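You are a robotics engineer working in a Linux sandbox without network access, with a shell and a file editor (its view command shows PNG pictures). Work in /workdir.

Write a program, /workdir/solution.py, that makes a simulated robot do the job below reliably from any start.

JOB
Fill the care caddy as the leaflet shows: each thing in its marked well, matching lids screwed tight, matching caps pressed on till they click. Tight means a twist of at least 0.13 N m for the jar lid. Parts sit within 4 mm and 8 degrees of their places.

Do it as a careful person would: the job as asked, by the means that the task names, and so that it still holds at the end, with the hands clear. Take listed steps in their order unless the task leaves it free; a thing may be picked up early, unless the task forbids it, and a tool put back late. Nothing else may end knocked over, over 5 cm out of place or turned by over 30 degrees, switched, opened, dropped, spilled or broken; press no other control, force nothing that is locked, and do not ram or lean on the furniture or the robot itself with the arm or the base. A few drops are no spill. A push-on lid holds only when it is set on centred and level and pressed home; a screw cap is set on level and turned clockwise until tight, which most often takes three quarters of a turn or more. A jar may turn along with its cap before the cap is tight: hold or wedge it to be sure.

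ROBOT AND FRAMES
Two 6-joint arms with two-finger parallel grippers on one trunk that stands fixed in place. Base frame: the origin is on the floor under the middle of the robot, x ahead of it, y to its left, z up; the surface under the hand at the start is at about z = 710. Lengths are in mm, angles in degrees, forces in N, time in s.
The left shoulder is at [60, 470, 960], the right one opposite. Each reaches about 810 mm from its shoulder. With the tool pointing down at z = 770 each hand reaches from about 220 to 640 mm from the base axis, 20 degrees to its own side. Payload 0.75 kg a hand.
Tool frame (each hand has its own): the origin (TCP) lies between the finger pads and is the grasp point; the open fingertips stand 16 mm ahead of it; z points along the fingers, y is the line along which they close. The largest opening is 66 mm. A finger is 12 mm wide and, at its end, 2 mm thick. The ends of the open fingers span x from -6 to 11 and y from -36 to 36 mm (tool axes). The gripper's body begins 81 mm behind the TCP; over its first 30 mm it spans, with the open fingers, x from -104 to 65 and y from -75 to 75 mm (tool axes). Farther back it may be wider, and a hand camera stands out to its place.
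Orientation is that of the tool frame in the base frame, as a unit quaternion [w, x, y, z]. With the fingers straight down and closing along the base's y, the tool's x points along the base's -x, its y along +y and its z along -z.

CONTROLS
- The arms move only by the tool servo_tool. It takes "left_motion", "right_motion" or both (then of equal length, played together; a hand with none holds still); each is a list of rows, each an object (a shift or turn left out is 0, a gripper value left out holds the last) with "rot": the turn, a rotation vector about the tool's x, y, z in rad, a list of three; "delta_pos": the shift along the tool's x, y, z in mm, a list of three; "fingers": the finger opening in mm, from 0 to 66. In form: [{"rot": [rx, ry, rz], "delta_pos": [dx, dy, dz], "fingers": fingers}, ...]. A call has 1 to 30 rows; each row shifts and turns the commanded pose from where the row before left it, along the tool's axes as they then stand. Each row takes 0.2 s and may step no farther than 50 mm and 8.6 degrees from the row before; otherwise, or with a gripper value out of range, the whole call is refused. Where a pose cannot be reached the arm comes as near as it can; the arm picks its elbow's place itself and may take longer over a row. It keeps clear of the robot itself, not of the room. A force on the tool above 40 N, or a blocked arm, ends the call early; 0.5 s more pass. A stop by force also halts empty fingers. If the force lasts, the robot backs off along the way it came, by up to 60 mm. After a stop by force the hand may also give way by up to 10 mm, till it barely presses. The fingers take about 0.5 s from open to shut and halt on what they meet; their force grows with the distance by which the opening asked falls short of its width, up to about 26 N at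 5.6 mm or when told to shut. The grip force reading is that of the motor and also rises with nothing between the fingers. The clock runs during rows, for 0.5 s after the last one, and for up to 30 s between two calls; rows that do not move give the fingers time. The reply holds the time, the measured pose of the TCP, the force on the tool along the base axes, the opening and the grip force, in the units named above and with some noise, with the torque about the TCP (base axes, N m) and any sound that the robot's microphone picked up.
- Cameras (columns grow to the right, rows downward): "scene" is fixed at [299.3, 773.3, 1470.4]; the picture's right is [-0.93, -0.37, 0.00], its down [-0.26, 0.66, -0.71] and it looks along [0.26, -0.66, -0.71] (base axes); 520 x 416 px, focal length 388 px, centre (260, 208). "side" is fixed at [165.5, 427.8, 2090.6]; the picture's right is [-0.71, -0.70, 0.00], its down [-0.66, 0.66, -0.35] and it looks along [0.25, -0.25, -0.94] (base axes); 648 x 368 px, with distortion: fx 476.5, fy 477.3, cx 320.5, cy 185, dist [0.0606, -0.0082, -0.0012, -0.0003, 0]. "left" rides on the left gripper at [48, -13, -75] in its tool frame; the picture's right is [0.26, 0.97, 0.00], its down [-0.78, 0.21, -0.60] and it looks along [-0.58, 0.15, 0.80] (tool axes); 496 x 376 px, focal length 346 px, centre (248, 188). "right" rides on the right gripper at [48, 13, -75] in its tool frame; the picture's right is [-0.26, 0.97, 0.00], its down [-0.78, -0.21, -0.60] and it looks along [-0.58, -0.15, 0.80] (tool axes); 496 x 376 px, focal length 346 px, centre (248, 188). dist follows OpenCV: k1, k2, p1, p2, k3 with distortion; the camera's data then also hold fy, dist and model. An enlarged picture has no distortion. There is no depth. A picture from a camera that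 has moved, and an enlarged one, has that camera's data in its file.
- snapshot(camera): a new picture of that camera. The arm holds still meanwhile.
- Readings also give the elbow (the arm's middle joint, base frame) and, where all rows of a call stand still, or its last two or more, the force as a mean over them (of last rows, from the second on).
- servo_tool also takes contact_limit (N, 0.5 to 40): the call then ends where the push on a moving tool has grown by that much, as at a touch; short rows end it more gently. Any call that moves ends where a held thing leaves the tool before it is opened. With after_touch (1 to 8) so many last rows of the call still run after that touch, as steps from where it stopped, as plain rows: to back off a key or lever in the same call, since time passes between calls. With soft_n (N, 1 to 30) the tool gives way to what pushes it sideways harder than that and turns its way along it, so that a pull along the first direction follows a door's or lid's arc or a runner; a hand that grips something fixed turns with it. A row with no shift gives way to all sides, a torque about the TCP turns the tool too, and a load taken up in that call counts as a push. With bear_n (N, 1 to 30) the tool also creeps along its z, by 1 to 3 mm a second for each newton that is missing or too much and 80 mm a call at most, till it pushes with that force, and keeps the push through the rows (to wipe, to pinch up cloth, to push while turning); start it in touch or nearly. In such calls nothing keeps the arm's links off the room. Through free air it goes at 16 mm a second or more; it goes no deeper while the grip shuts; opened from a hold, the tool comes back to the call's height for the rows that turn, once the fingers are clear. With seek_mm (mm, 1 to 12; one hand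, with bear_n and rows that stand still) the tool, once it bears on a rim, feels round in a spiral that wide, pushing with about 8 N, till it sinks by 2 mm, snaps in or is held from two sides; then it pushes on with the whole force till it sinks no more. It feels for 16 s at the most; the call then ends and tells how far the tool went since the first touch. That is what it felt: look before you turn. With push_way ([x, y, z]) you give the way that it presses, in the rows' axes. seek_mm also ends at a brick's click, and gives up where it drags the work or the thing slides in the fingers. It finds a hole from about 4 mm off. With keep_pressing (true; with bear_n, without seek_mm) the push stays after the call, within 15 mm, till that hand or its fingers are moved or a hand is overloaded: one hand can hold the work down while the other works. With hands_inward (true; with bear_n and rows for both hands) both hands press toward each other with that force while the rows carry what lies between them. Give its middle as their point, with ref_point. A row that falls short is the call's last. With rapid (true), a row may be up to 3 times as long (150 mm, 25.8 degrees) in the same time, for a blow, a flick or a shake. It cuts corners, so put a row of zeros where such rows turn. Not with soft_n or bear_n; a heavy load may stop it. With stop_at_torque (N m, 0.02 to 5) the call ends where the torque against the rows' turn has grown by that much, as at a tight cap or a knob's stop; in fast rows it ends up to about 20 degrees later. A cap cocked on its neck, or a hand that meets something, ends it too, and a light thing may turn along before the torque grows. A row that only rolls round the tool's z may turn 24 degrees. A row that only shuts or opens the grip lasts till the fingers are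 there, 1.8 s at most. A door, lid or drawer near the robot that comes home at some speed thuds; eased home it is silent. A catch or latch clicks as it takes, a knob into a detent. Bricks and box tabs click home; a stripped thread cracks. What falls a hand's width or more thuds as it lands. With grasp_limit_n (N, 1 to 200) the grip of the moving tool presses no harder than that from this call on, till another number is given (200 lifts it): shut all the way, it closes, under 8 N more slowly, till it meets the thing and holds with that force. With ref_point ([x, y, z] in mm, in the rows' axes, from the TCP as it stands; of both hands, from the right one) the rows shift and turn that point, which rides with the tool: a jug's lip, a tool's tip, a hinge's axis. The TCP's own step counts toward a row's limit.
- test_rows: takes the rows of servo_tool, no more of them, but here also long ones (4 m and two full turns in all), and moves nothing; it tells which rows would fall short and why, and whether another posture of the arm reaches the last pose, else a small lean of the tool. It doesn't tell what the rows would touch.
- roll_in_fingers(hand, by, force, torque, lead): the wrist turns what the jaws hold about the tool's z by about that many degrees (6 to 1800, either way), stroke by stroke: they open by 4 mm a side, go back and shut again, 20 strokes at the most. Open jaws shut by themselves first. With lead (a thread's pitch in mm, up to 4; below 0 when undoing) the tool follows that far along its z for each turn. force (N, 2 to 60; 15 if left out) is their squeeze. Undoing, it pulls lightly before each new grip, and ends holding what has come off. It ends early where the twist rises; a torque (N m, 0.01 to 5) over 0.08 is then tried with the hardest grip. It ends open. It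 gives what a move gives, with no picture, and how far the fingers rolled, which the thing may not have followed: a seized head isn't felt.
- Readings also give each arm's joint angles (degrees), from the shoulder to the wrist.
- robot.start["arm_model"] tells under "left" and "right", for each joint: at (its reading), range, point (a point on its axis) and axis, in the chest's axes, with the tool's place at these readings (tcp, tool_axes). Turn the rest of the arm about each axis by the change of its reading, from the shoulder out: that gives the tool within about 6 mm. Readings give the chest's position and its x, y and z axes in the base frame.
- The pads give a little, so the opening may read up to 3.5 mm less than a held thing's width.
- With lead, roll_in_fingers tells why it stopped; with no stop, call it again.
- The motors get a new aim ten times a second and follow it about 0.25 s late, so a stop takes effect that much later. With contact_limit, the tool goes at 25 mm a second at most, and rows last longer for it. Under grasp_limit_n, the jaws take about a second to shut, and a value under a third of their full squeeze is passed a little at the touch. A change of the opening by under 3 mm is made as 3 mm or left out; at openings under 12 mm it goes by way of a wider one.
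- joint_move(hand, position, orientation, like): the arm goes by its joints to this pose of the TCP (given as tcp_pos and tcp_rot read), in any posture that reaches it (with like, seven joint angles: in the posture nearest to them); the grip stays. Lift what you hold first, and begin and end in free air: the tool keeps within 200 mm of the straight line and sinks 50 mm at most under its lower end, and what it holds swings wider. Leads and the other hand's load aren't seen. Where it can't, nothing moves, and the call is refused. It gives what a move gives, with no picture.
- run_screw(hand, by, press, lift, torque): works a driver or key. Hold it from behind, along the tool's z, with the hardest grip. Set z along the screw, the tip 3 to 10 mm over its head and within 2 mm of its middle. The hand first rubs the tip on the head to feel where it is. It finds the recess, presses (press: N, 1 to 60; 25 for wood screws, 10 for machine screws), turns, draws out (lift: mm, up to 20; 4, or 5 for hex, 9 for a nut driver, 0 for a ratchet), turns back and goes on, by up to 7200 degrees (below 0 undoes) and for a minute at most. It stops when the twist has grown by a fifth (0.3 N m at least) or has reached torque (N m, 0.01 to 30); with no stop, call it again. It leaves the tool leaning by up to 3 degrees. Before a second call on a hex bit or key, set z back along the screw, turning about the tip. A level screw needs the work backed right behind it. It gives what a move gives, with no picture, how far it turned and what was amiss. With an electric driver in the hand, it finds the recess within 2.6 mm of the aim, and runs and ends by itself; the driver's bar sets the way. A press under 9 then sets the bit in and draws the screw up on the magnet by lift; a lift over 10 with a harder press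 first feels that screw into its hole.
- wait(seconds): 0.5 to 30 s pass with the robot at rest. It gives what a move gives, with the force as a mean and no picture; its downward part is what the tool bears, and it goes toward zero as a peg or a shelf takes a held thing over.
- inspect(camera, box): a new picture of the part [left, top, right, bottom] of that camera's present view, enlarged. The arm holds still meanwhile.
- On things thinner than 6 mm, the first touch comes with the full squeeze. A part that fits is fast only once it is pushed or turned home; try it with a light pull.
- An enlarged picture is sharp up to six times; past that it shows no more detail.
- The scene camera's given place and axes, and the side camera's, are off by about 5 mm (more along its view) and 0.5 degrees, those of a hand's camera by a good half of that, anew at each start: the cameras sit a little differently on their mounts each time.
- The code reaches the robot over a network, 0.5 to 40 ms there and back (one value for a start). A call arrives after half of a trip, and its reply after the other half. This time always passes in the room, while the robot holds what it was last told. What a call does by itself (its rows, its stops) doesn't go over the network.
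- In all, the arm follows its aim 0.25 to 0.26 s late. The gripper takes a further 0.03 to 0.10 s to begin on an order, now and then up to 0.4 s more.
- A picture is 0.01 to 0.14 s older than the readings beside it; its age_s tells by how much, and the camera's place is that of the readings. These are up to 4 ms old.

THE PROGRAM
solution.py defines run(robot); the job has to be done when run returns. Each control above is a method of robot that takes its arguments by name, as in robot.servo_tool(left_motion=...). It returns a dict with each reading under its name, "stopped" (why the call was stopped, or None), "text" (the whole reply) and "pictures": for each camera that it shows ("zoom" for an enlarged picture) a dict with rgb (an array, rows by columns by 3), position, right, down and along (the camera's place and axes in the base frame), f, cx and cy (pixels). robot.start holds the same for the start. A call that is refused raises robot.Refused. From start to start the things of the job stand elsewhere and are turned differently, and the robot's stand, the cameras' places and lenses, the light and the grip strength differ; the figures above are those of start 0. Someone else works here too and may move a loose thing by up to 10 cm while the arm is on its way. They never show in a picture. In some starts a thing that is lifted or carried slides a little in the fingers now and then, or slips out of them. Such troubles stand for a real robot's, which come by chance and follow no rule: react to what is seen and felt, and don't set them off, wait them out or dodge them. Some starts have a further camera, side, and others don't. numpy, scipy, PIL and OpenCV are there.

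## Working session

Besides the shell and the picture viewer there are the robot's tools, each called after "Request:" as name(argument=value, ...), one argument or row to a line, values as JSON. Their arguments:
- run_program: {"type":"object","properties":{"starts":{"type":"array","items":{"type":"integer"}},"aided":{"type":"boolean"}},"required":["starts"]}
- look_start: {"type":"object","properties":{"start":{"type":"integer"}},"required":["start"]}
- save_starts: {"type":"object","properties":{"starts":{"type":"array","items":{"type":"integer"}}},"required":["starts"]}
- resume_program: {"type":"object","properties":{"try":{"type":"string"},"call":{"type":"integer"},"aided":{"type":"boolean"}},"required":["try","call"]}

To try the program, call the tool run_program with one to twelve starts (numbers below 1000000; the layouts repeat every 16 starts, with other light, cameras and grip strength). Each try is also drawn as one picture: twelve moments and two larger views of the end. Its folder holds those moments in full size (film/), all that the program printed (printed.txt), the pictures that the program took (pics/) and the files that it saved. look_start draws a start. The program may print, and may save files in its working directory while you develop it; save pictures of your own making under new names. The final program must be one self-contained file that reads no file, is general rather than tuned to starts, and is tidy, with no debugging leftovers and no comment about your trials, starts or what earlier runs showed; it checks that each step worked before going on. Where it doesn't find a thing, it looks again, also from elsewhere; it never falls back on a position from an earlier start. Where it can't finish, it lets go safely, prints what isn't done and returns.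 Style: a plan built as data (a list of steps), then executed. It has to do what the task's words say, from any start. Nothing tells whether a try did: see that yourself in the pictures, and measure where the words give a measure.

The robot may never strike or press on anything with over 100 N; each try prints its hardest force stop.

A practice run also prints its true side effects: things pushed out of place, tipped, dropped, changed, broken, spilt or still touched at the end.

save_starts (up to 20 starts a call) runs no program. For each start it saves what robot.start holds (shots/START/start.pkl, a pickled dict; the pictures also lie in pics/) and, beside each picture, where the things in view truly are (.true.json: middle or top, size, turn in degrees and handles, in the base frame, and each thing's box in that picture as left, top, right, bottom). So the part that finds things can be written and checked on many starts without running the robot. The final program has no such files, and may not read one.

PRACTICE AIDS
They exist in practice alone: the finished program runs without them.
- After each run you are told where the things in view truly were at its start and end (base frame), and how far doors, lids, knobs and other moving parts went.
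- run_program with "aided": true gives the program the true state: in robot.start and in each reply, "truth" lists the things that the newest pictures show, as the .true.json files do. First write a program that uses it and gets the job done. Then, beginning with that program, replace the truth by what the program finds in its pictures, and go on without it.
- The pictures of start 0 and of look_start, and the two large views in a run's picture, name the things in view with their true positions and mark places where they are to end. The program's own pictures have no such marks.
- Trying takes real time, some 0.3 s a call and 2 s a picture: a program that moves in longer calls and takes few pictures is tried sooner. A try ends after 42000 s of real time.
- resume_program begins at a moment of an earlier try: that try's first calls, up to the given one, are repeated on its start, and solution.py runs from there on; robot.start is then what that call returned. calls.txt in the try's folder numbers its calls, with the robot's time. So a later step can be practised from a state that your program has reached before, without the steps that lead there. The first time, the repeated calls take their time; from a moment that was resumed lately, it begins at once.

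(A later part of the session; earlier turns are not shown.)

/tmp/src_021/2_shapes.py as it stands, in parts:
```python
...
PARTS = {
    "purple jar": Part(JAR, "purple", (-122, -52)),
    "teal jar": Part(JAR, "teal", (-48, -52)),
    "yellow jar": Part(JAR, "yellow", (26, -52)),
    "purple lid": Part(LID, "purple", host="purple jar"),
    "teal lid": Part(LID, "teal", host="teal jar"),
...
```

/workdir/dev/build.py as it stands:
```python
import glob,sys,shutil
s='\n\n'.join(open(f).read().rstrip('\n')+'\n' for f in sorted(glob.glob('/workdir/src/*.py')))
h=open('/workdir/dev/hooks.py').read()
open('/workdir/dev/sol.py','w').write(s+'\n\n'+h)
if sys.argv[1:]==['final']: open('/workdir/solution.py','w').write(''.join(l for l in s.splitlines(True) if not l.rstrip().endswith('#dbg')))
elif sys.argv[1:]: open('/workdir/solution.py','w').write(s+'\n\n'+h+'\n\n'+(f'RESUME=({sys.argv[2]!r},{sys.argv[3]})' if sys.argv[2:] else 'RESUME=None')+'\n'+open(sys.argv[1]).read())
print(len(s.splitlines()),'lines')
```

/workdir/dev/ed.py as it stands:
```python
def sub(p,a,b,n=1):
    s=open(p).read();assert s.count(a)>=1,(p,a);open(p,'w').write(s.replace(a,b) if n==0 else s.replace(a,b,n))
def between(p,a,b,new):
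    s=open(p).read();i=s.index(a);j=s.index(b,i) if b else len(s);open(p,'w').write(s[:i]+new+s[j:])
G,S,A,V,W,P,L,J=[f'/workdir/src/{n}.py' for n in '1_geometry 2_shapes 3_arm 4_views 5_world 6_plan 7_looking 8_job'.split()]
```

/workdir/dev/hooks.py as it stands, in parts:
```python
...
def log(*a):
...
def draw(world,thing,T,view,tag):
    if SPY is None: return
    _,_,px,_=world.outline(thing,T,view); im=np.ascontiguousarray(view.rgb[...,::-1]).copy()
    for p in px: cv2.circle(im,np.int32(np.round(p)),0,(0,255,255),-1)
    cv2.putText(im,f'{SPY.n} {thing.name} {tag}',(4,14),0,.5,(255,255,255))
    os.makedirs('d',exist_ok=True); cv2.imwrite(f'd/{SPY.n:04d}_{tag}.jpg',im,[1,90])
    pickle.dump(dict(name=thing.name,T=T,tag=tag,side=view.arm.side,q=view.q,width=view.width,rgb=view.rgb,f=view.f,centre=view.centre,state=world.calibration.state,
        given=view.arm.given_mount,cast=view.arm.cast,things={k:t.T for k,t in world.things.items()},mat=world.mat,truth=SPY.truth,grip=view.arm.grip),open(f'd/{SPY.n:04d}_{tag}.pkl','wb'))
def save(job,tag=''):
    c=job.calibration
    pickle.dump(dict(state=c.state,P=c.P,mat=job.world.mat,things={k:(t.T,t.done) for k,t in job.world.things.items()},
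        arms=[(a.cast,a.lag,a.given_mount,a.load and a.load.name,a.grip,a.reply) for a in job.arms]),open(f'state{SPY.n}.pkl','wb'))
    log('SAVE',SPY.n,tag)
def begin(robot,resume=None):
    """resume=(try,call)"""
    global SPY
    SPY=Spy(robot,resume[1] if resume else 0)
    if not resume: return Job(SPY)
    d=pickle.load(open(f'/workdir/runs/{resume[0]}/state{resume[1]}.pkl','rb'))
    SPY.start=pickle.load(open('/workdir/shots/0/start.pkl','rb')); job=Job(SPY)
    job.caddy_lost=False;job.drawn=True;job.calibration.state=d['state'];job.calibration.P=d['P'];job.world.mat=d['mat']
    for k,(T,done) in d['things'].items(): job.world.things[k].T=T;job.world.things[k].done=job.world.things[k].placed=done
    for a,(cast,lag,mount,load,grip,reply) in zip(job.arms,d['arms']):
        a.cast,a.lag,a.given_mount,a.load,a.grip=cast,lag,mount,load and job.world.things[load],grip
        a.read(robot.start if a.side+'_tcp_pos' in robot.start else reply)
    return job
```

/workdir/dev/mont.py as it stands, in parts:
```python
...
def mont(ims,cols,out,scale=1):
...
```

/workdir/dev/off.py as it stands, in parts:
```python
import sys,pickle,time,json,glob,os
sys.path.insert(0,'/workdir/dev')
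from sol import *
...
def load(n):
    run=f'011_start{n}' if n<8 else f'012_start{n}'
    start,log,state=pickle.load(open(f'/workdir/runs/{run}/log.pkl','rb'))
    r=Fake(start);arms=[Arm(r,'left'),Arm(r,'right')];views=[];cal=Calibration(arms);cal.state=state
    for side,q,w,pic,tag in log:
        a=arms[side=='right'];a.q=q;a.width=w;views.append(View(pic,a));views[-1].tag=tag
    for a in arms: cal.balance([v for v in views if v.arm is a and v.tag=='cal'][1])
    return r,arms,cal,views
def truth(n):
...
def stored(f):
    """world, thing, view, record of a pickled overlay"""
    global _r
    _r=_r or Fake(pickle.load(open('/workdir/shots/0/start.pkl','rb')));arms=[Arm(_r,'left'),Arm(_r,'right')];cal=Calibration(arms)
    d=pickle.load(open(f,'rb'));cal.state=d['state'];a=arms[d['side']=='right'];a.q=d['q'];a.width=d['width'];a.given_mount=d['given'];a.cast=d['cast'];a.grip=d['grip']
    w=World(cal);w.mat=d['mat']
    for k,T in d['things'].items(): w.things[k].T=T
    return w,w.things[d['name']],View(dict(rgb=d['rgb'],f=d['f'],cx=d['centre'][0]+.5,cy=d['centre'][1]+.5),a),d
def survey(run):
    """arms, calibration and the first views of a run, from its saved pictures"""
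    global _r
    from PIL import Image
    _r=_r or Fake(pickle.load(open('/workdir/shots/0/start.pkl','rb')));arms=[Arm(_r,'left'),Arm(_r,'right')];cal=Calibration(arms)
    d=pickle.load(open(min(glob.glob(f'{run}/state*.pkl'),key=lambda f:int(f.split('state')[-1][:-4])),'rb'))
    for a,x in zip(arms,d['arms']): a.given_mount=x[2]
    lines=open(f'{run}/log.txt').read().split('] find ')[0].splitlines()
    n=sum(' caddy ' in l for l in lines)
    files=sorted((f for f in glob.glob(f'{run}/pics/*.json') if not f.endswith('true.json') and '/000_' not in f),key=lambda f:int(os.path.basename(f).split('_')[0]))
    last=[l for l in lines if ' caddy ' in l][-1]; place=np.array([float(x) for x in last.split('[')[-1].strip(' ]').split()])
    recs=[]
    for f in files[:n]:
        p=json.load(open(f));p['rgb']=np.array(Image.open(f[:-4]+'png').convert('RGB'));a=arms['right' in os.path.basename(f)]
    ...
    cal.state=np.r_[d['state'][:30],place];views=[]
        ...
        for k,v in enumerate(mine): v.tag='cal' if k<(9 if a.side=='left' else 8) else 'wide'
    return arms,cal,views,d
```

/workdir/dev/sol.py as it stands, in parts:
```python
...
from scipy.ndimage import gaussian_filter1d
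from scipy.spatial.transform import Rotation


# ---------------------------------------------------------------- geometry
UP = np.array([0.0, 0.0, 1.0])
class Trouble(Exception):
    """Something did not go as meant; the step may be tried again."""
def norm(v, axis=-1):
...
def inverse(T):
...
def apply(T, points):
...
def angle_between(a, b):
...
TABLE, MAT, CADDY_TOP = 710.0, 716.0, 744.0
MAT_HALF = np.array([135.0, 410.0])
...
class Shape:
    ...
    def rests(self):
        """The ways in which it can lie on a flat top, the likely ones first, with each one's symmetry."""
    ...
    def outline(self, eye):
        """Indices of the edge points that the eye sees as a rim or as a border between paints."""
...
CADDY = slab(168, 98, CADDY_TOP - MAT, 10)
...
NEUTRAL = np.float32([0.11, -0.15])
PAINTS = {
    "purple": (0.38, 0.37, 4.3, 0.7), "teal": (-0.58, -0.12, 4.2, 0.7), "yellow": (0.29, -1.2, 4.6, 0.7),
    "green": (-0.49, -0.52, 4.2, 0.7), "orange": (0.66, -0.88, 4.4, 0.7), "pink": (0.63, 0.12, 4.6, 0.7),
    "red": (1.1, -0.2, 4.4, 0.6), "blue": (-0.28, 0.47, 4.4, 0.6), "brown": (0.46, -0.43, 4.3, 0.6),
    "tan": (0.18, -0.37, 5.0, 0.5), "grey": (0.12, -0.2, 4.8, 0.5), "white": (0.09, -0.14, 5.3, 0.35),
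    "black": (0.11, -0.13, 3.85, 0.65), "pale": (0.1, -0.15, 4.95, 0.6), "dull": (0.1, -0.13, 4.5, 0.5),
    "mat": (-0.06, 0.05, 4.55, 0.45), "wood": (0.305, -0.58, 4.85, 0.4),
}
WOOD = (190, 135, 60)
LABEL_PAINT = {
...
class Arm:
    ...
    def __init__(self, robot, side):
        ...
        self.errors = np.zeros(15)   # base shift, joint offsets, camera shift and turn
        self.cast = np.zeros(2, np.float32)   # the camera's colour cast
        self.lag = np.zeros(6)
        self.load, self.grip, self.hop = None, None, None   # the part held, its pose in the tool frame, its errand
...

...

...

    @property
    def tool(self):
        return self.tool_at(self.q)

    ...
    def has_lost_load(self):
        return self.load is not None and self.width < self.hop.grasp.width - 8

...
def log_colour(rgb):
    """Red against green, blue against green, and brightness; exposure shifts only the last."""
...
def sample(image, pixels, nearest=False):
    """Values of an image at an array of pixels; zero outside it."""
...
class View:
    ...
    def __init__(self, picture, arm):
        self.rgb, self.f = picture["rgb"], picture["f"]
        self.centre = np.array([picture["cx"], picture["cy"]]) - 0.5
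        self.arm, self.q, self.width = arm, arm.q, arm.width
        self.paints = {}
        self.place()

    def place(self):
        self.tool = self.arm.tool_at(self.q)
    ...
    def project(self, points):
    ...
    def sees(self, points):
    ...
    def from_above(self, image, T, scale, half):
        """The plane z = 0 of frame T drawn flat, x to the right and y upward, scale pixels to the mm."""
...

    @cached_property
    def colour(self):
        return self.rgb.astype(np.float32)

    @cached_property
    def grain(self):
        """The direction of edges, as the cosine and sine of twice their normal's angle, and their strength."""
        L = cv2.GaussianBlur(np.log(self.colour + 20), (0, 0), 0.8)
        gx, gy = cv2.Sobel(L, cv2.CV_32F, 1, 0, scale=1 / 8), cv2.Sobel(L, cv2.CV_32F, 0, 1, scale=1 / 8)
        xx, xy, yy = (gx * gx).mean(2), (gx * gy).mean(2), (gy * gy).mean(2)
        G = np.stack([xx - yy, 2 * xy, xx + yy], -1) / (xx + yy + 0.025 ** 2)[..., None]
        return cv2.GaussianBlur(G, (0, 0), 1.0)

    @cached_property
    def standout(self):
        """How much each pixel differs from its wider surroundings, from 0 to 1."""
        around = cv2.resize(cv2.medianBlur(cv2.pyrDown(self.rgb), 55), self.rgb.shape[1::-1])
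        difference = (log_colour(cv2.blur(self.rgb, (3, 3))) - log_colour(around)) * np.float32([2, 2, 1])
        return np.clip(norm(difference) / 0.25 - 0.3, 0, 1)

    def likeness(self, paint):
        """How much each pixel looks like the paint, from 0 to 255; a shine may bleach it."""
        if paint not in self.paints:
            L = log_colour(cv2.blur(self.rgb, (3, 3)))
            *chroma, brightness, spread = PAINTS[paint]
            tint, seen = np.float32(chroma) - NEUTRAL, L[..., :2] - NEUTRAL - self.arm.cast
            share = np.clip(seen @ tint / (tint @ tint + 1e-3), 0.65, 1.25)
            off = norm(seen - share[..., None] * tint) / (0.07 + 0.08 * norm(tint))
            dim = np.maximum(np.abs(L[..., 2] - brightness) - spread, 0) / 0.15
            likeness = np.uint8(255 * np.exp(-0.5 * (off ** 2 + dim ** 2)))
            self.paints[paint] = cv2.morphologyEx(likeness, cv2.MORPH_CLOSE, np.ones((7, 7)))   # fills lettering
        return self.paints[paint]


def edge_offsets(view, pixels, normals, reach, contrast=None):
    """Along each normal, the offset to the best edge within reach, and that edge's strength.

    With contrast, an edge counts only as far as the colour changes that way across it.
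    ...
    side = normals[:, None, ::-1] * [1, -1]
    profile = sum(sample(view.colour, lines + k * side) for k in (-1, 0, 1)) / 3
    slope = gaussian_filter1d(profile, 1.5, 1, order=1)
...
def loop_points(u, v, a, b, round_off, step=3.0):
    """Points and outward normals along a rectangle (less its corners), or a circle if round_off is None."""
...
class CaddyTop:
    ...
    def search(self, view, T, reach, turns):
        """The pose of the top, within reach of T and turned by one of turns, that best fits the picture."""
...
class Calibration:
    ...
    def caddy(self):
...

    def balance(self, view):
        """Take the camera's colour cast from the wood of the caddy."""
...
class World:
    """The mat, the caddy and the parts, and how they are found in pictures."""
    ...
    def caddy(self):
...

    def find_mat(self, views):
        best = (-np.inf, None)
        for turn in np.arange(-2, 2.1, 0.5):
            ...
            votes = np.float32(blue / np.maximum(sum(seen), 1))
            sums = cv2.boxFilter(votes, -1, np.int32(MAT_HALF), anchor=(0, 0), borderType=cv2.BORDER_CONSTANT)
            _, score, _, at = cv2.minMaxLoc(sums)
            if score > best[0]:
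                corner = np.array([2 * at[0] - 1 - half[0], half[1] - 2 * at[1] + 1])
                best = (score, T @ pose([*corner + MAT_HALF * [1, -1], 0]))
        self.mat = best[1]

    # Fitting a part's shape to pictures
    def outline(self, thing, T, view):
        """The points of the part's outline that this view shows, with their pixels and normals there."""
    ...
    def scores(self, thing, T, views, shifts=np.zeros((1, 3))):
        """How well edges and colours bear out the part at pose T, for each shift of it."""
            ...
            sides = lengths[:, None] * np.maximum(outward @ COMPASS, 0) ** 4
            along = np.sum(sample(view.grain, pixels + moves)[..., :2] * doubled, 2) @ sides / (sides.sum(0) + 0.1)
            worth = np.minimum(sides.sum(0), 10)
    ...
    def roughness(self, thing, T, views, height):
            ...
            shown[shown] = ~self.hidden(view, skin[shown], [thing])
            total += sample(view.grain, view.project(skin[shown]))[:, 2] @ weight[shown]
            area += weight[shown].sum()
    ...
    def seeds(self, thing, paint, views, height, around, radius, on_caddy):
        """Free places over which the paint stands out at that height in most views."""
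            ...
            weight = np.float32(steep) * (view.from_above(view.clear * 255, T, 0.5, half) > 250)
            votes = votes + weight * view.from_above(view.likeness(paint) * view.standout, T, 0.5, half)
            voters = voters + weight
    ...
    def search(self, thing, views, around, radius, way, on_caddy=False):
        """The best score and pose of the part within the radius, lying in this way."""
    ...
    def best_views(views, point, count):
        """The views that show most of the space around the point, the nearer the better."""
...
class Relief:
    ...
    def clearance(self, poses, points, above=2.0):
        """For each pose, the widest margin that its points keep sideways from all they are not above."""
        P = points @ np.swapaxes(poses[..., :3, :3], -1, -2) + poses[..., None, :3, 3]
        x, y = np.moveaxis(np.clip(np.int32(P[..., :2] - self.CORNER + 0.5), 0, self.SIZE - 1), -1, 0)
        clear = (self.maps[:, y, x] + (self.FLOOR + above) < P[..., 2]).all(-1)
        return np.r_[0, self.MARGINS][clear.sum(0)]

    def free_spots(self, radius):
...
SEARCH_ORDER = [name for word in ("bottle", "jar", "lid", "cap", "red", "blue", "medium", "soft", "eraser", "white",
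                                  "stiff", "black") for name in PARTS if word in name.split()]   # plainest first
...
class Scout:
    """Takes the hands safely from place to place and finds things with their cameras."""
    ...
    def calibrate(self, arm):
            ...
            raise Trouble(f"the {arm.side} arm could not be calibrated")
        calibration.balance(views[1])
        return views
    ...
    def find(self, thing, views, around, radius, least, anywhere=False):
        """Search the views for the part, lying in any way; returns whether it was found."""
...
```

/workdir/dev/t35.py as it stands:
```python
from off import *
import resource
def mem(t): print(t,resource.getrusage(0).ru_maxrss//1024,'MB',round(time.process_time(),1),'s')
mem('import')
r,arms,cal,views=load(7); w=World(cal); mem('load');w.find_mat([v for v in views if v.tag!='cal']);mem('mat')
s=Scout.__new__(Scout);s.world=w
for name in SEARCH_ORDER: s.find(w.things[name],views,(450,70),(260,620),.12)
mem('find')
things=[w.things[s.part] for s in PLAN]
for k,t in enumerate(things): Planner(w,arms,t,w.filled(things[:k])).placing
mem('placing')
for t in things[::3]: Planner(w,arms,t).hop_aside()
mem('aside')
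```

```bash
cd /workdir && cp -r src /tmp/src_024 && cat > /tmp/p1.py <<'EOF'
import sys; sys.path.insert(0,'/workdir/dev')
from ed import *
sub(A,"        self.cast = np.zeros(2, np.float32)   # the camera's colour cast\n","        self.gain = np.ones(3)   # evens out the camera's brightness and colour cast\n")
sub(A,"return self.load is not None and self.width < self.hop.grasp.width - 8","return self.load is not None and self.width < 6")
sub(V,'''        self.rgb, self.f = picture["rgb"], picture["f"]
''','''        self.raw, self.f = picture["rgb"], picture["f"]
''')
sub(V,'''        self.paints = {}
        self.place()

''','''        self.develop()
        self.place()

    def develop(self):
        self.rgb, self.paints = cv2.transform(self.raw, np.diag(self.arm.gain)), {}

''')
between(V,"    @cached_property\n    def colour","def edge_offsets",'''    @cached_property
    def grain(self):
        """The direction of edges, as the cosine and sine of twice their normal's angle, and their strength; all times 1000."""
        L = cv2.GaussianBlur(np.log(self.rgb + np.float32(20)), (0, 0), 0.8)
        gx, gy = cv2.Sobel(L, cv2.CV_32F, 1, 0, scale=1 / 8), cv2.Sobel(L, cv2.CV_32F, 0, 1, scale=1 / 8)
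        xx, xy, yy = (gx * gx).mean(2), (gx * gy).mean(2), (gy * gy).mean(2)
        G = np.stack([xx - yy, 2 * xy, xx + yy], -1) / (xx + yy + 0.025 ** 2)[..., None]
        return np.int16(1000 * cv2.GaussianBlur(G, (0, 0), 1.0))

    @cached_property
    def standout(self):
        """How much each pixel differs from its wider surroundings, from 0 to 255."""
        around = cv2.resize(cv2.medianBlur(cv2.pyrDown(self.rgb), 55), self.rgb.shape[1::-1])
        difference = (log_colour(cv2.blur(self.rgb, (3, 3))) - log_colour(around)) * np.float32([2, 2, 1])
        return np.uint8(255 * np.clip(norm(difference) / 0.25 - 0.3, 0, 1))

    def likeness(self, paint):
        """How much each pixel looks like the paint, from 0 to 255; a shine may bleach it, and a channel may be clipped."""
        if paint not in self.paints:
            red, blue, brightness, spread = PAINTS[paint]
            rgb, ratios = np.float32(cv2.blur(self.rgb, (3, 3))), np.exp([red, 0, blue])
            clipped = rgb > 247 * np.minimum(self.arm.gain, 1)
            glare = clipped.any(-1)
            due = ((rgb[glare] + 10) / ratios).max(-1, keepdims=True) * ratios - 10
            rgb[glare] = np.where(clipped[glare], due, rgb[glare])
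            L = log_colour(rgb)
            tint, seen = np.float32([red, blue]) - NEUTRAL, L[..., :2] - NEUTRAL
            share = np.clip(seen @ tint / (tint @ tint + 1e-3), 0.65, 1.25)
            off = norm(seen - share[..., None] * tint) / (0.07 + 0.08 * norm(tint))
            dim = np.maximum(np.abs(L[..., 2] - brightness) - spread, 0) / 0.15
            likeness = np.uint8(255 * np.exp(-0.5 * (off ** 2 + dim ** 2)))
            self.paints = {name: self.paints[name] for name in ("pale", "dull") if name in self.paints}
            self.paints[paint] = cv2.morphologyEx(likeness, cv2.MORPH_CLOSE, np.ones((7, 7)))   # fills lettering
        return self.paints[paint]


''')
sub(V,"sum(sample(view.colour, lines + k * side) for k in (-1, 0, 1)) / 3","np.mean([sample(view.rgb, lines + k * side) for k in (-1, 0, 1)], 0)")
between(V,"    def balance(","    @property\n    def state",'''    def balance(self, arm, views):
        """Set a camera's gains by the mat, which is the bluer half of what lies around the caddy."""
        ring = apply(self.caddy, loop_points(0, 0, *CADDY.half[:2] + 24, 0)[0] + (MAT - CADDY_TOP) * UP)
        seen = np.concatenate([sample(cv2.blur(view.raw, (5, 5)), view.project(ring[view.sees(ring)])) for view in views])
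        blue = (seen[:, 2] + 5.0) / (seen[:, 0] + 5.0)
        arm.gain = MAT_PAINT / trim_mean(seen[blue >= np.median(blue)], 0.3)
        for view in views:
            view.develop()

''')
sub(G,"from scipy.spatial.transform import Rotation\n","from scipy.spatial.transform import Rotation\nfrom scipy.stats import trim_mean\n")
sub(S,'''"mat": (-0.06, 0.05, 4.55, 0.45), "wood": (0.305, -0.58, 4.85, 0.4),
}
WOOD = (190, 135, 60)''','''"mat": (-0.06, 0.05, 4.55, 0.45),
}
WOOD, MAT_PAINT = (190, 135, 60), (82, 87, 91)''')
sub(W,"along = np.sum(sample(view.grain, pixels + moves)[..., :2] * doubled, 2) @ sides / (sides.sum(0) + 0.1)",
      "along = np.sum(sample(view.grain, pixels + moves)[..., :2] * doubled, 2) / 1000 @ sides / (sides.sum(0) + 0.1)")
sub(W,"view.project(skin[shown]))[:, 2] @ weight[shown]","view.project(skin[shown]))[:, 2] / 1000 @ weight[shown]")
sub(W,"view.from_above(view.likeness(paint) * view.standout, T, 0.5, half)","view.from_above(cv2.multiply(view.likeness(paint), view.standout, scale=1 / 255), T, 0.5, half)")
sub(W,'''    def find_mat(self, views):
        best = (-np.inf, None)''','''    def find_mat(self, views):
        best = (0.0, None)''')
sub(W,'''            sums = cv2.boxFilter(votes, -1, np.int32(MAT_HALF), anchor=(0, 0), borderType=cv2.BORDER_CONSTANT)
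            _, score, _, at = cv2.minMaxLoc(sums)
''','''            _, score, _, at = cv2.minMaxLoc(cv2.matchTemplate(votes, np.ones(np.int32(MAT_HALF[::-1]), np.float32), cv2.TM_CCORR))
''')
sub(W,'''        self.mat = best[1]
''','''        if best[1] is None:
            raise Trouble("the mat was not found")
        self.mat = best[1]
''')
sub(L,"calibration.balance(views[1])","calibration.balance(arm, views)")
sub(P,'''        P = points @ np.swapaxes(poses[..., :3, :3], -1, -2) + poses[..., None, :3, 3]
        x, y = np.moveaxis(np.clip(np.int32(P[..., :2] - self.CORNER + 0.5), 0, self.SIZE - 1), -1, 0)
        clear = (self.maps[:, y, x] + (self.FLOOR + above) < P[..., 2]).all(-1)
        return np.r_[0, self.MARGINS][clear.sum(0)]
''','''        counts = []
        for batch in np.array_split(poses.reshape(-1, 4, 4), 1 + poses.size // 4000):
            x, y, z = np.moveaxis(batch[:, :3, :3] @ points.T + batch[:, :3, 3:], 1, 0)
            x, y = (np.clip(np.int32(v - low + 0.5), 0, size - 1) for v, low, size in zip((x, y), self.CORNER, self.SIZE))
            counts.append((self.maps[:, y, x] < z - self.FLOOR - above).all(-1).sum(0))
        return np.r_[0, self.MARGINS][np.concatenate(counts)].reshape(poses.shape[:-2])
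''')
D='/workdir/dev/'
sub(D+'hooks.py',"rgb=view.rgb,","rgb=view.raw,");sub(D+'hooks.py',"cast=view.arm.cast","gain=view.arm.gain");sub(D+'hooks.py',"(a.cast,a.lag","(a.gain,a.lag");sub(D+'hooks.py',"a.cast,a.lag,a.given_mount,a.load,a.grip=cast,","a.gain,a.lag,a.given_mount,a.load,a.grip=(cast if len(cast)==3 else np.ones(3)),")
sub(D+'off.py',"cal.balance([v for v in views if v.arm is a and v.tag=='cal'][1])","cal.balance(a,[v for v in views if v.arm is a and v.tag=='cal'])\n    for v in views: v.develop()")
sub(D+'off.py',"a.cast=d['cast']","a.gain=d.get('gain',np.ones(3))")
sub(D+'off.py',"    return arms,cal,views,d","        cal.balance(a,[v for v in mine if v.tag=='cal'])\n    for v in views: v.develop()\n    return arms,cal,views,d")
EOF
python3 /tmp/p1.py && python3 dev/build.py && cat > dev/t38.py <<'EOF'
from off import *
def woodcol(v,cal):
    pts=apply(cal.caddy,[(u,w,0) for u in range(-160,161,4) for w in (-90,-22,32,94)]);pts=pts[v.sees(pts)]
    return np.median(log_colour(sample(v.rgb,v.project(pts))),0) if len(pts)>60 else np.full(3,np.nan)
R=[]
for run in sorted(glob.glob('runs/028_*'))+['runs/024_start19']+sorted(glob.glob('runs/021_*')):
    arms,cal,views,d=survey(run);w=World(cal);w.find_mat([v for v in views if v.tag!='cal']);o=[]
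    for a in arms:
        W=np.nanmedian([woodcol(v,cal) for v in views if v.arm is a],0);o+=[a.gain,W];R.append(W)
    print(run[9:],*o,w.mat[:2,3], None if d['mat'] is None else d['mat'][:2,3])
print(np.median(R,0),np.std(R,0))
EOF
python3 dev/t38.py
```

```text
2090 lines
start101 [0.98 1.03 1.08] [ 0.27 -0.57  4.93] [0.96 0.98 1.02] [ 0.26 -0.55  5.01] [508. 149.] None
start105 [2.96 2.98 2.92] [ 0.34 -0.71  4.98] [1.08 1.09 1.09] [ 0.28 -0.57  4.96] [499.08 155.  ] None
start107 [0.89 0.92 0.94] [ 0.27 -0.55  5.  ] [0.84 0.89 0.93] [ 0.25 -0.53  4.93] [505.96  55.05] None
start110 [0.83 0.96 1.  ] [ 0.27 -0.56  4.93] [0.91 0.97 0.99] [ 0.26 -0.55  4.97] [498.  49.] None
start111 [1.05 1.06 1.04] [ 0.27 -0.56  4.98] [1.13 1.19 1.17] [ 0.26 -0.54  5.11] [506.88 -50.94] None
start113 [0.98 1.02 1.07] [ 0.27 -0.53  4.99] [1.12 1.13 1.13] [ 0.29 -0.58  4.97] [499.1 -53. ] None
start115 [1.28 1.29 1.36] [ 0.28 -0.58  4.95] [0.98 1.02 1.12] [ 0.24 -0.55  4.93] [501.97  46.98] None
start119 [1.28 1.33 1.37] [ 0.25 -0.58  5.09] [1.11 1.38 1.54] [ 0.24 -0.58  4.98] [496.   1.] None
start125 [1.11 1.16 1.26] [ 0.28 -0.57  4.94] [1.17 1.16 1.19] [ 0.29 -0.59  4.99] [555.97  53.49] None
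start132 [1.13 1.22 1.26] [ 0.28 -0.57  4.95] [1.08 1.07 1.07] [ 0.28 -0.57  5.04] [512.86 148.89] None
start141 [1.   1.01 1.01] [ 0.28 -0.56  4.92] [1.18 1.11 1.1 ] [ 0.29 -0.59  4.96] [555.95  55.49] None
start159 [1.17 1.18 1.27] [ 0.29 -0.57  4.97] [1.23 1.36 1.52] [ 0.28 -0.57  5.01] [506. -51.] None
start19 [0.66 0.67 0.7 ] [ 0.18 -0.54  4.88] [1.05 1.15 1.27] [ 0.26 -0.56  4.97] [501.97  46.98] [  895.2  -1011.44]
start17 [1.14 1.22 1.29] [ 0.26 -0.53  5.02] [1.09 1.14 1.15] [ 0.29 -0.57  5.02] [499.1 -53. ] [499.08 -55.  ]
start18 [1.18 1.28 1.34] [ 0.24 -0.55  5.14] [1.09 1.14 1.18] [ 0.28 -0.56  4.91] [504.38   7.04] [506.38   7.05]
start27 [0.97 1.   1.01] [ 0.28 -0.56  4.94] [0.99 1.06 1.08] [ 0.26 -0.57  4.94] [505.96  55.05] [505.96  55.05]
start29 [1.   1.04 1.12] [ 0.28 -0.56  4.95] [1.06 1.1  1.16] [ 0.29 -0.58  4.92] [553.95  55.47] [555.97  53.49]
start31 [1.17 1.23 1.28] [ 0.28 -0.53  5.08] [1.22 1.32 1.35] [ 0.27 -0.55  5.1 ] [506. -51.] [506. -51.]
start36 [1.14 1.16 1.14] [ 0.29 -0.57  4.89] [1.05 1.06 1.06] [ 0.29 -0.57  4.95] [512.86 148.89] [512.86 148.89]
[ 0.28 -0.56  4.97] [0.02 0.03 0.06]
```

```bash
cd /workdir && sed -i 's/(82, 87, 91)/(76, 78, 80.5)/' src/2_shapes.py && python3 dev/build.py && cat > dev/t39.py <<'EOF'
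"""find on stored surveys; results into /tmp/find/NAME.pkl"""
from off import *
import resource,sol
sol.log=lambda *a:None
os.makedirs('/tmp/find',exist_ok=True)
for key in sys.argv[1:]:
    t0=time.process_time()
    if key.isdigit(): r,arms,cal,views=load(int(key));n=int(key)
    else: arms,cal,views,d=survey('runs/'+key);n=int(key.split('start')[1])
    w=World(cal);w.find_mat([v for v in views if v.tag!='cal']);s=Scout.__new__(Scout);s.world=w;out={}
    for name in SEARCH_ORDER:
        t=w.things[name];s.find(t,views,(450,70),(260,620),.12)
        out[name]=None if t.T is None else (inverse(cal.caddy)@t.T,w.score(t,t.T,w.best_views(views,t.middle,6)))
    pickle.dump((n,out),open(f'/tmp/find/{key}.pkl','wb'));print(key,round(time.process_time()-t0),'s',resource.getrusage(0).ru_maxrss//1024,'MB',flush=True)
EOF
cat > dev/t40.py <<'EOF'
from off import *
for f in sorted(glob.glob('/tmp/find/*.pkl')):
    n,out=pickle.load(open(f,'rb'));ref=pickle.load(open(f'/tmp/find/{n%16}.pkl','rb'))[1];bad=[]
    for k,v in out.items():
        sh=PARTS[k].shape
        if v is None or ref[k] is None: bad.append((k,None));continue
        d=norm(apply(v[0],sh.middle)-apply(ref[k][0],sh.middle));a=angle_between(v[0][:3,2],ref[k][0][:3,2])
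        if d>4 or a>8 or v[1]<.22: bad.append((k,round(float(d),1),round(a),round(float(v[1]),2)))
    print(f[10:-4],n%16,'median',np.median([v[1] for v in out.values() if v]).round(2),bad)
EOF
export OMP_NUM_THREADS=1 OPENBLAS_NUM_THREADS=1; (python3 dev/t39.py 024_start19 028_start{105,107,110,115,119,101} 3 9 11 14 7 5 0 2 > /tmp/f1.txt 2>&1 &) ; timeout 560 python3 dev/t39.py 028_start{141,113,159,125,111,132} 13 1 15 4 6 8 10 12 > /tmp/f2.txt 2>&1; cat /tmp/f1.txt /tmp/f2.txt
```

```text
2090 lines
024_start19 32 s 290 MB
028_start105 48 s 319 MB
028_start107 34 s 319 MB
028_start110 29 s 320 MB
028_start115 27 s 321 MB
028_start119 37 s 322 MB
028_start101 27 s 322 MB
3 36 s 322 MB
9 33 s 326 MB
11 32 s 326 MB
14 24 s 326 MB
7 34 s 326 MB
5 35 s 326 MB
028_start141 32 s 291 MB
028_start113 40 s 320 MB
028_start159 38 s 320 MB
028_start125 30 s 320 MB
028_start111 29 s 325 MB
028_start132 36 s 325 MB
13 30 s 325 MB
1 29 s 328 MB
15 29 s 328 MB
4 28 s 329 MB
6 35 s 329 MB
8 25 s 329 MB
10 27 s 329 MB
12 26 s 329 MB
```

```bash
cd /workdir && sleep 45; python3 dev/t40.py; python3 dev/t35.py
```

```text
0 0 median 0.62 []
024_start19 3 median 0.6 []
028_start101 5 median 0.6 []
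028_start105 9 median 0.54 [('teal lid', 3.0, 9, 0.61)]
028_start107 11 median 0.59 []
028_start110 14 median 0.56 []
028_start111 15 median 0.57 []
028_start113 1 median 0.58 []
028_start115 3 median 0.59 []
028_start119 7 median 0.59 [('stiff brush', 1.7, 0, 0.21)]
028_start125 13 median 0.57 []
028_start132 4 median 0.59 []
028_start141 13 median 0.58 []
028_start159 15 median 0.6 []
1 1 median 0.57 []
10 10 median 0.61 []
11 11 median 0.61 []
12 12 median 0.62 []
13 13 median 0.59 []
14 14 median 0.62 []
15 15 median 0.57 []
2 2 median 0.59 []
3 3 median 0.62 []
4 4 median 0.59 []
5 5 median 0.6 []
6 6 median 0.61 [('stiff brush', 0.0, 0, 0.16)]
7 7 median 0.6 []
8 8 median 0.59 []
9 9 median 0.58 []
import 117 MB 0.7 s
load 180 MB 0.7 s
mat 205 MB 1.9 s
find 287 MB 38.8 s
placing 294 MB 39.8 s
aside 294 MB 51.4 s
```

```bash
cd /workdir && cat > dev/t41.py <<'EOF'
from off import *
ims=[]
for key in sys.argv[1:]:
    if key.isdigit(): r,arms,cal,views=load(int(key))
    else: arms,cal,views,d=survey('runs/'+key)
    w=World(cal);w.find_mat([v for v in views if v.tag!='cal']);out=pickle.load(open(f'/tmp/find/{key}.pkl','rb'))[1]
    for k,v in out.items(): w.things[k].T=cal.caddy@v[0]
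    t=w.things['stiff brush'];vs=w.best_views(views,t.middle,6)
    print(key,t.middle,t.T[2,:3],np.ravel(w.scores(t,t.T,vs)),[np.ravel(w.scores(t,t.T,[v])) for v in vs[:4]])
    for v in vs[:3]:
        c=np.int32(v.project(t.middle));im=np.uint8(np.clip(v.rgb[...,::-1]*1.8,0,255)).copy()
        lk=cv2.cvtColor(v.likeness('black'),cv2.COLOR_GRAY2BGR)
        for p in w.outline(t,t.T,v)[2]: cv2.circle(lk,np.int32(np.round(p)),0,(0,0,255),-1)
        for x in (im,lk): ims.append(cv2.getRectSubPix(x,(130,130),(float(c[0]),float(c[1]))))
mont(ims,6,'v/a.png',1.7)
EOF
python3 dev/t41.py 6 028_start119 028_start105 028_start110 2; python3 - <<'EOF'
import pickle,glob,numpy as np
S={}
for f in sorted(glob.glob('/tmp/find/*.pkl')):
    for k,v in pickle.load(open(f,'rb'))[1].items(): S.setdefault(k,[]).append(v[1])
for k,v in S.items(): print(k,np.sort(v)[:5].round(2),np.median(v).round(2))
EOF
grep -B3 -A8 "stiff brush is not" runs/024_start37/log.txt | grep -v travel | cut -c1-160
```

```text
6 [648.91 344.24 730.17] [ 0. -0.  1.] [0.22 0.73] [array([0.19, 0.6 ]), array([0.23, 0.73]), array([0.18, 0.56]), array([0.45, 0.81])]
028_start119 [330.88 337.35 733.2 ] [ 0.07 -0.07  1.  ] [0.31 0.7 ] [array([0.38, 0.61]), array([0.26, 0.65]), array([0.23, 0.77])]
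028_start105 [305.99 419.08 723.96] [-0. -1. -0.] [0.49 0.46] [array([0.57, 0.46]), array([0.45, 0.38]), array([0.37, 0.45])]
028_start110 [329.35 318.2  729.77] [ 0. -0.  1.] [0.46 0.77] [array([0.41, 0.73]), array([0.32, 0.7 ]), array([0.56, 0.65]), array([0.48, 0.86])]
2 [319.91 279.88 729.57] [0. 0. 1.] [0.5  0.77] [array([0.66, 0.77]), array([0.55, 0.76]), array([0.24, 0.62])]
cleaner bottle [0.42 0.48 0.53 0.54 0.55] 0.58
protector bottle [0.49 0.49 0.54 0.55 0.55] 0.59
freshener bottle [0.35 0.35 0.37 0.38 0.39] 0.56
purple jar [0.49 0.53 0.55 0.55 0.55] 0.58
teal jar [0.52 0.56 0.58 0.58 0.59] 0.61
yellow jar [0.49 0.54 0.55 0.55 0.56] 0.59
purple lid [0.55 0.6  0.6  0.6  0.63] 0.69
teal lid [0.48 0.52 0.52 0.53 0.54] 0.65
yellow lid [0.4  0.49 0.54 0.6  0.61] 0.67
green cap [0.51 0.52 0.54 0.56 0.56] 0.61
orange cap [0.25 0.34 0.41 0.47 0.48] 0.6
pink cap [0.47 0.68 0.68 0.68 0.69] 0.72
red dauber [0.53 0.54 0.57 0.57 0.57] 0.59
blue dauber [0.46 0.49 0.49 0.49 0.51] 0.55
medium brush [0.32 0.33 0.42 0.42 0.43] 0.5
soft brush [0.57 0.61 0.61 0.62 0.62] 0.66
suede eraser [0.42 0.45 0.51 0.52 0.53] 0.58
white dauber [0.43 0.43 0.44 0.44 0.46] 0.52
stiff brush [0.16 0.21 0.22 0.29 0.29] 0.35
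black dauber [0.28 0.29 0.3  0.3  0.31] 0.34
[740 1130]    caddy None 0 [0 0] [523.86 147.57 -91.07]
[740 1130] check stiff brush 0.2 [0.31 0.43] [-1.39 -1.82  0.81] [-0.05  0.02  0.35]
[740 1130] TROUBLE stiff brush the stiff brush is not where it was
[747 1138]    caddy True 0 [407.   332.     0.36] [523.76 147.4  -91.05]
[750 1142]    caddy None 0 [33 26] [523.76 147.4  -91.05]
[750 1142] find stiff brush 0.38 [378.4  461.76 735.8 ] [ 0. -0.  1.]
[750 1142] hop stiff brush left lean -25.01 open 47.0 None 4.01
[753 1149]    caddy None 0 [0 0] [523.76 147.4  -91.05]
```

View /workdir/v/a.png

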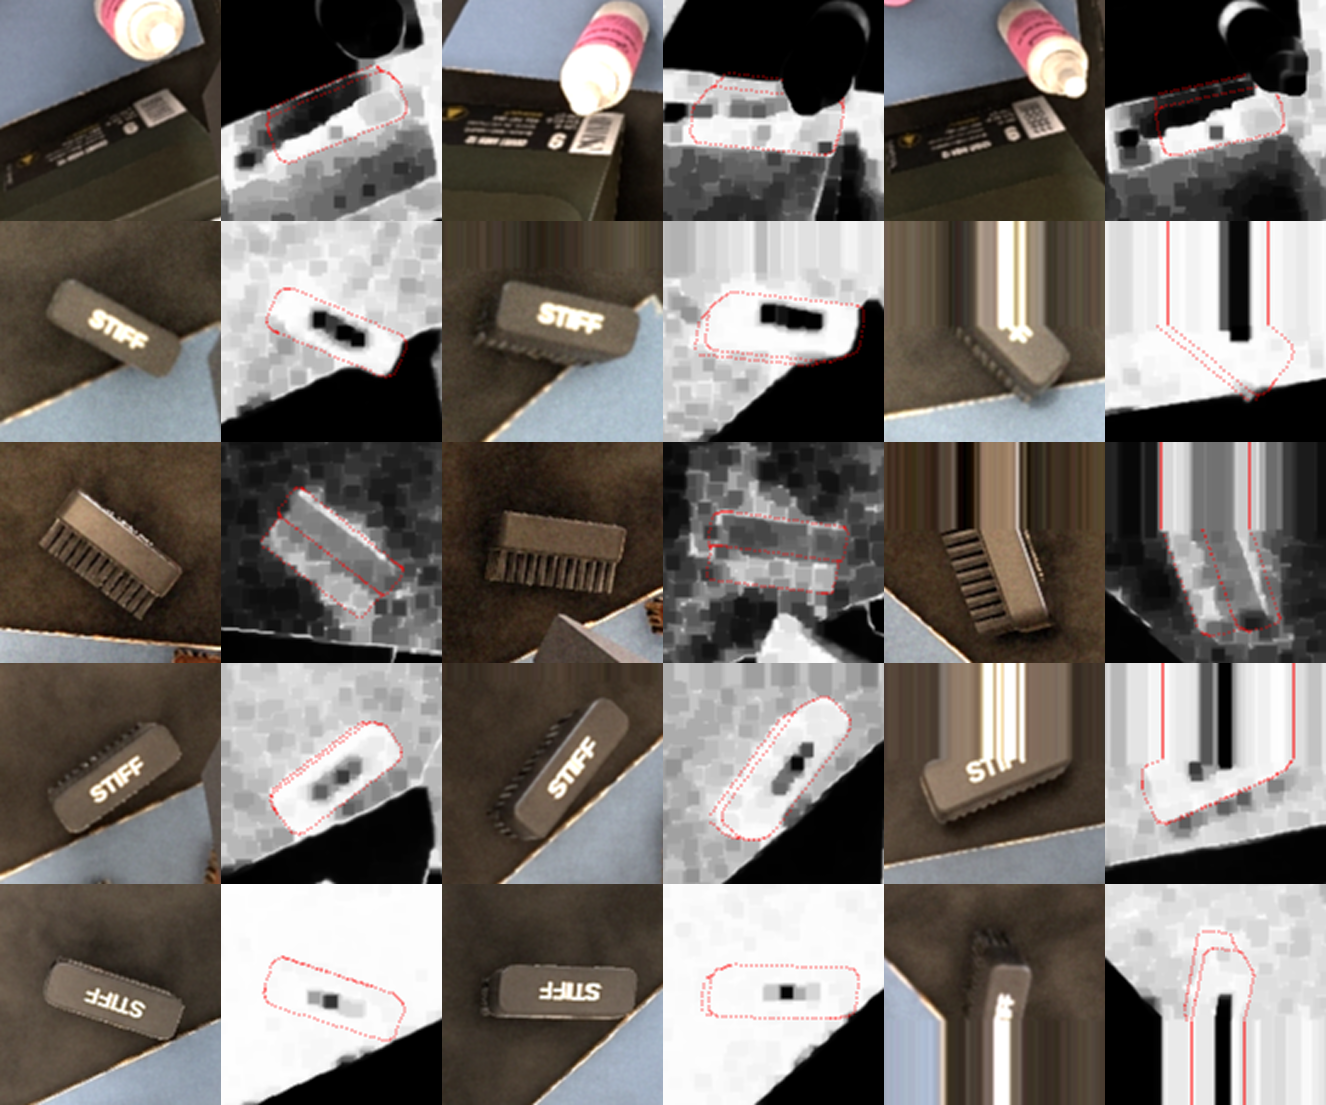

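```bash
cd /workdir && cat > dev/t42.py <<'EOF'
from off import *
import sol
sol.log=lambda *a:None
ims=[]
key=sys.argv[1]
if key.isdigit(): r,arms,cal,views=load(int(key));n=int(key)
else: arms,cal,views,d=survey('runs/'+key);n=int(key.split('start')[1])
w=World(cal);w.find_mat([v for v in views if v.tag!='cal']);out=pickle.load(open(f'/tmp/find/{key}.pkl','rb'))[1]
for k,v in out.items(): w.things[k].T=cal.caddy@v[0]
t=w.things['stiff brush'];t.T=None
tr=[x for x in truth(n) if 'stiff' in x['name']][0];print(tr, cal.place,[x.get('centre') for x in truth(n) if 'caddy' in x['name']])
c=np.array(tr['centre'])
print(w.seeds(t,'black',views,MAT+30,(450,70),(260,620),False))
for way in t.shape.rests():
    s,T=w.search(t,views,c,40,way);print(s,None if T is None else apply(T,t.shape.middle))
for v in w.best_views(views,c,6):
    p=v.project(c)
    for x in (np.uint8(np.clip(v.rgb[...,::-1]*1.8,0,255)),cv2.cvtColor(v.likeness('black'),8),cv2.cvtColor(v.standout,8)): ims.append(cv2.getRectSubPix(x,(130,130),(float(p[0]),float(p[1]))))
mont(ims,6,'v/a.png',1.7)
EOF
python3 dev/t42.py 6
```

```text
{'name': 'stiff sneaker brush', 'centre': [382.0, 297.0, 736.0], 'size': [82.0, 27.0, 40.0], 'yaw': 159.0, 'tilt': 0, 'foot_top_z': [716.0, 756.0], 'box': [380, 105, 396, 136]} [515.97   2.82 -89.41] [[514.0, 0.0, 730.0]]
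[[ 648.  368.  746.]
 [ 464. -430.  746.]
 [ 352.  302.  746.]
 [ 642.  264.  746.]
 [ 636. -432.  746.]
 [ 560. -422.  746.]
 [ 636.  150.  746.]
 [ 634.  122.  746.]
 [ 450.  432.  746.]
 [ 594.  428.  746.]
 [ 350.   54.  746.]
 [ 530.  422.  746.]]
0.13772272955495948 [363.56 305.14 735.67]
0.04295609270795322 [322.98 281.22 723.76]
0.08010864600851048 [362.26 304.59 751.15]
0.1433372483148424 [364.68 305.61 735.93]
```

View /workdir/v/a.png

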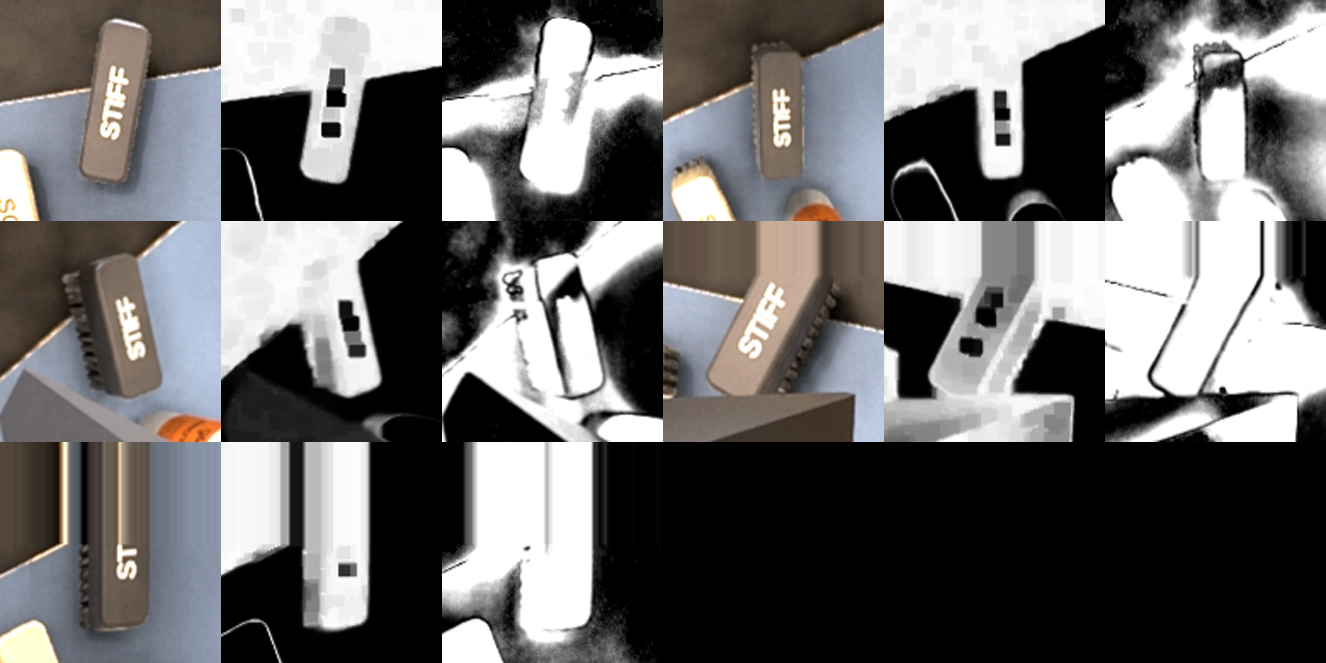

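```bash
cd /workdir && grep -h " check " runs/02[014]_start*/log.txt | python3 -c "
import sys,re,numpy as np
S={}
for l in sys.stdin:
    p=l.split();m=re.findall(r'\[([^\]]*)\]',l);S.setdefault(p[3]+' '+p[4],[]).append((float(p[5]),m[1]))
for k,v in S.items(): print(k,len(v),sorted(v)[:4])"; grep -h "in place" runs/02[014]_start*/log.txt | python3 -c "
import sys,re,numpy as np
S={}
for l in sys.stdin:
    p=l.split();m=re.findall(r'\[([^\]]*)\]',l);S.setdefault(p[4]+' '+p[5],[]).append(float(p[6]))
for k,v in S.items(): print(k,len(v),sorted(v)[:8],np.median(v))"
```

```text
purple jar 50 [(0.35, '0.55 0.45'), (0.39, '0.53 0.61'), (0.52, '0.66 0.66'), (0.55, '0.7  0.68')]
teal jar 32 [(0.56, '0.72 0.67'), (0.56, '0.72 0.67'), (0.57, '0.71 0.69'), (0.57, '0.72 0.67')]
yellow jar 23 [(0.51, '0.79 0.46'), (0.57, '0.81 0.54'), (0.59, '0.8 0.6'), (0.59, '0.82 0.57')]
purple lid 19 [(0.38, '0.89 0.11'), (0.48, '0.87 0.31'), (0.5, '0.55 0.86'), (0.53, '0.89 0.38')]
teal lid 25 [(0.44, '0.48 0.88'), (0.51, '0.55 0.89'), (0.54, '0.56 0.93'), (0.59, '0.62 0.92')]
yellow lid 23 [(0.65, '0.76 0.77'), (0.73, '0.77 0.93'), (0.73, '0.8  0.87'), (0.74, '0.8  0.89')]
soft brush 38 [(0.09, '0.12 0.7 '), (0.09, '0.15 0.37'), (0.09, '0.15 0.42'), (0.09, '0.15 0.42')]
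medium brush 25 [(0.0, '0.01 0.09'), (0.21, '0.47 0.15'), (0.4, '0.47 0.78'), (0.45, '0.52 0.79')]
stiff brush 45 [(0.07, '0.07 0.91'), (0.2, '0.31 0.43'), (0.25, '0.32 0.66'), (0.25, '0.45 0.33')]
suede eraser 15 [(0.46, '0.61 0.62'), (0.56, '0.65 0.8 '), (0.6, '0.71 0.75'), (0.61, '0.66 0.88')]
white dauber 25 [(0.32, '0.44 0.57'), (0.36, '0.62 0.36'), (0.37, '0.7  0.28'), (0.39, '0.69 0.34')]
black dauber 19 [(0.3, '0.54 0.32'), (0.33, '0.6  0.31'), (0.34, '0.61 0.33'), (0.38, '0.58 0.47')]
red dauber 15 [(0.47, '0.53 0.81'), (0.52, '0.6  0.81'), (0.52, '0.63 0.75'), (0.54, '0.62 0.8 ')]
blue dauber 15 [(0.54, '0.59 0.87'), (0.55, '0.61 0.84'), (0.57, '0.67 0.79'), (0.58, '0.64 0.85')]
cleaner bottle 19 [(0.48, '0.74 0.45'), (0.49, '0.7  0.53'), (0.52, '0.75 0.52'), (0.54, '0.71 0.62')]
protector bottle 19 [(0.47, '0.64 0.58'), (0.53, '0.71 0.62'), (0.55, '0.75 0.59'), (0.56, '0.75 0.61')]
freshener bottle 21 [(0.34, '0.5  0.52'), (0.37, '0.56 0.48'), (0.39, '0.71 0.32'), (0.4, '0.73 0.3 ')]
green cap 21 [(0.53, '0.6  0.84'), (0.53, '0.61 0.81'), (0.54, '0.69 0.66'), (0.56, '0.66 0.78')]
orange cap 15 [(0.01, '0.03 0.  '), (0.5, '0.81 0.41'), (0.52, '0.79 0.47'), (0.59, '0.76 0.66')]
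pink cap 21 [(0.55, '0.75 0.59'), (0.67, '0.72 0.89'), (0.67, '0.72 0.9 '), (0.67, '0.75 0.83')]
purple jar 16 [0.3, 0.43, 0.59, 0.63, 0.63, 0.64, 0.64, 0.64] 0.65
teal jar 18 [0.08, 0.09, 0.1, 0.54, 0.61, 0.62, 0.63, 0.63] 0.64
yellow jar 18 [0.02, 0.03, 0.04, 0.59, 0.62, 0.62, 0.62, 0.63] 0.64
purple lid 93 [0.46, 0.48, 0.5, 0.5, 0.52, 0.52, 0.53, 0.53] 0.58
teal lid 91 [0.07, 0.54, 0.55, 0.55, 0.55, 0.55, 0.56, 0.56] 0.64
yellow lid 96 [0.0, 0.41, 0.43, 0.43, 0.43, 0.44, 0.45, 0.45] 0.565
soft brush 31 [0.34, 0.51, 0.53, 0.53, 0.54, 0.54, 0.55, 0.55] 0.59
medium brush 35 [0.2, 0.21, 0.3, 0.32, 0.33, 0.34, 0.35, 0.35] 0.4
stiff brush 31 [0.35, 0.36, 0.39, 0.41, 0.42, 0.42, 0.42, 0.42] 0.45
suede eraser 31 [0.36, 0.4, 0.4, 0.41, 0.42, 0.43, 0.43, 0.44] 0.47
white dauber 31 [0.36, 0.42, 0.42, 0.42, 0.46, 0.48, 0.48, 0.49] 0.54
black dauber 32 [0.32, 0.35, 0.4, 0.41, 0.41, 0.41, 0.42, 0.42] 0.45
red dauber 31 [0.41, 0.45, 0.46, 0.5, 0.52, 0.53, 0.53, 0.54] 0.59
blue dauber 31 [0.49, 0.49, 0.54, 0.54, 0.55, 0.58, 0.58, 0.59] 0.62
cleaner bottle 15 [0.49, 0.52, 0.53, 0.54, 0.54, 0.54, 0.55, 0.56] 0.56
protector bottle 16 [0.0, 0.01, 0.43, 0.52, 0.53, 0.55, 0.56, 0.56] 0.565
freshener bottle 15 [0.41, 0.42, 0.44, 0.44, 0.44, 0.46, 0.5, 0.51] 0.51
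green cap 31 [0.6, 0.64, 0.65, 0.66, 0.67, 0.69, 0.69, 0.7] 0.72
orange cap 28 [0.56, 0.67, 0.67, 0.67, 0.67, 0.71, 0.73, 0.74] 0.755
pink cap 31 [0.51, 0.53, 0.57, 0.57, 0.58, 0.58, 0.59, 0.59] 0.64
```

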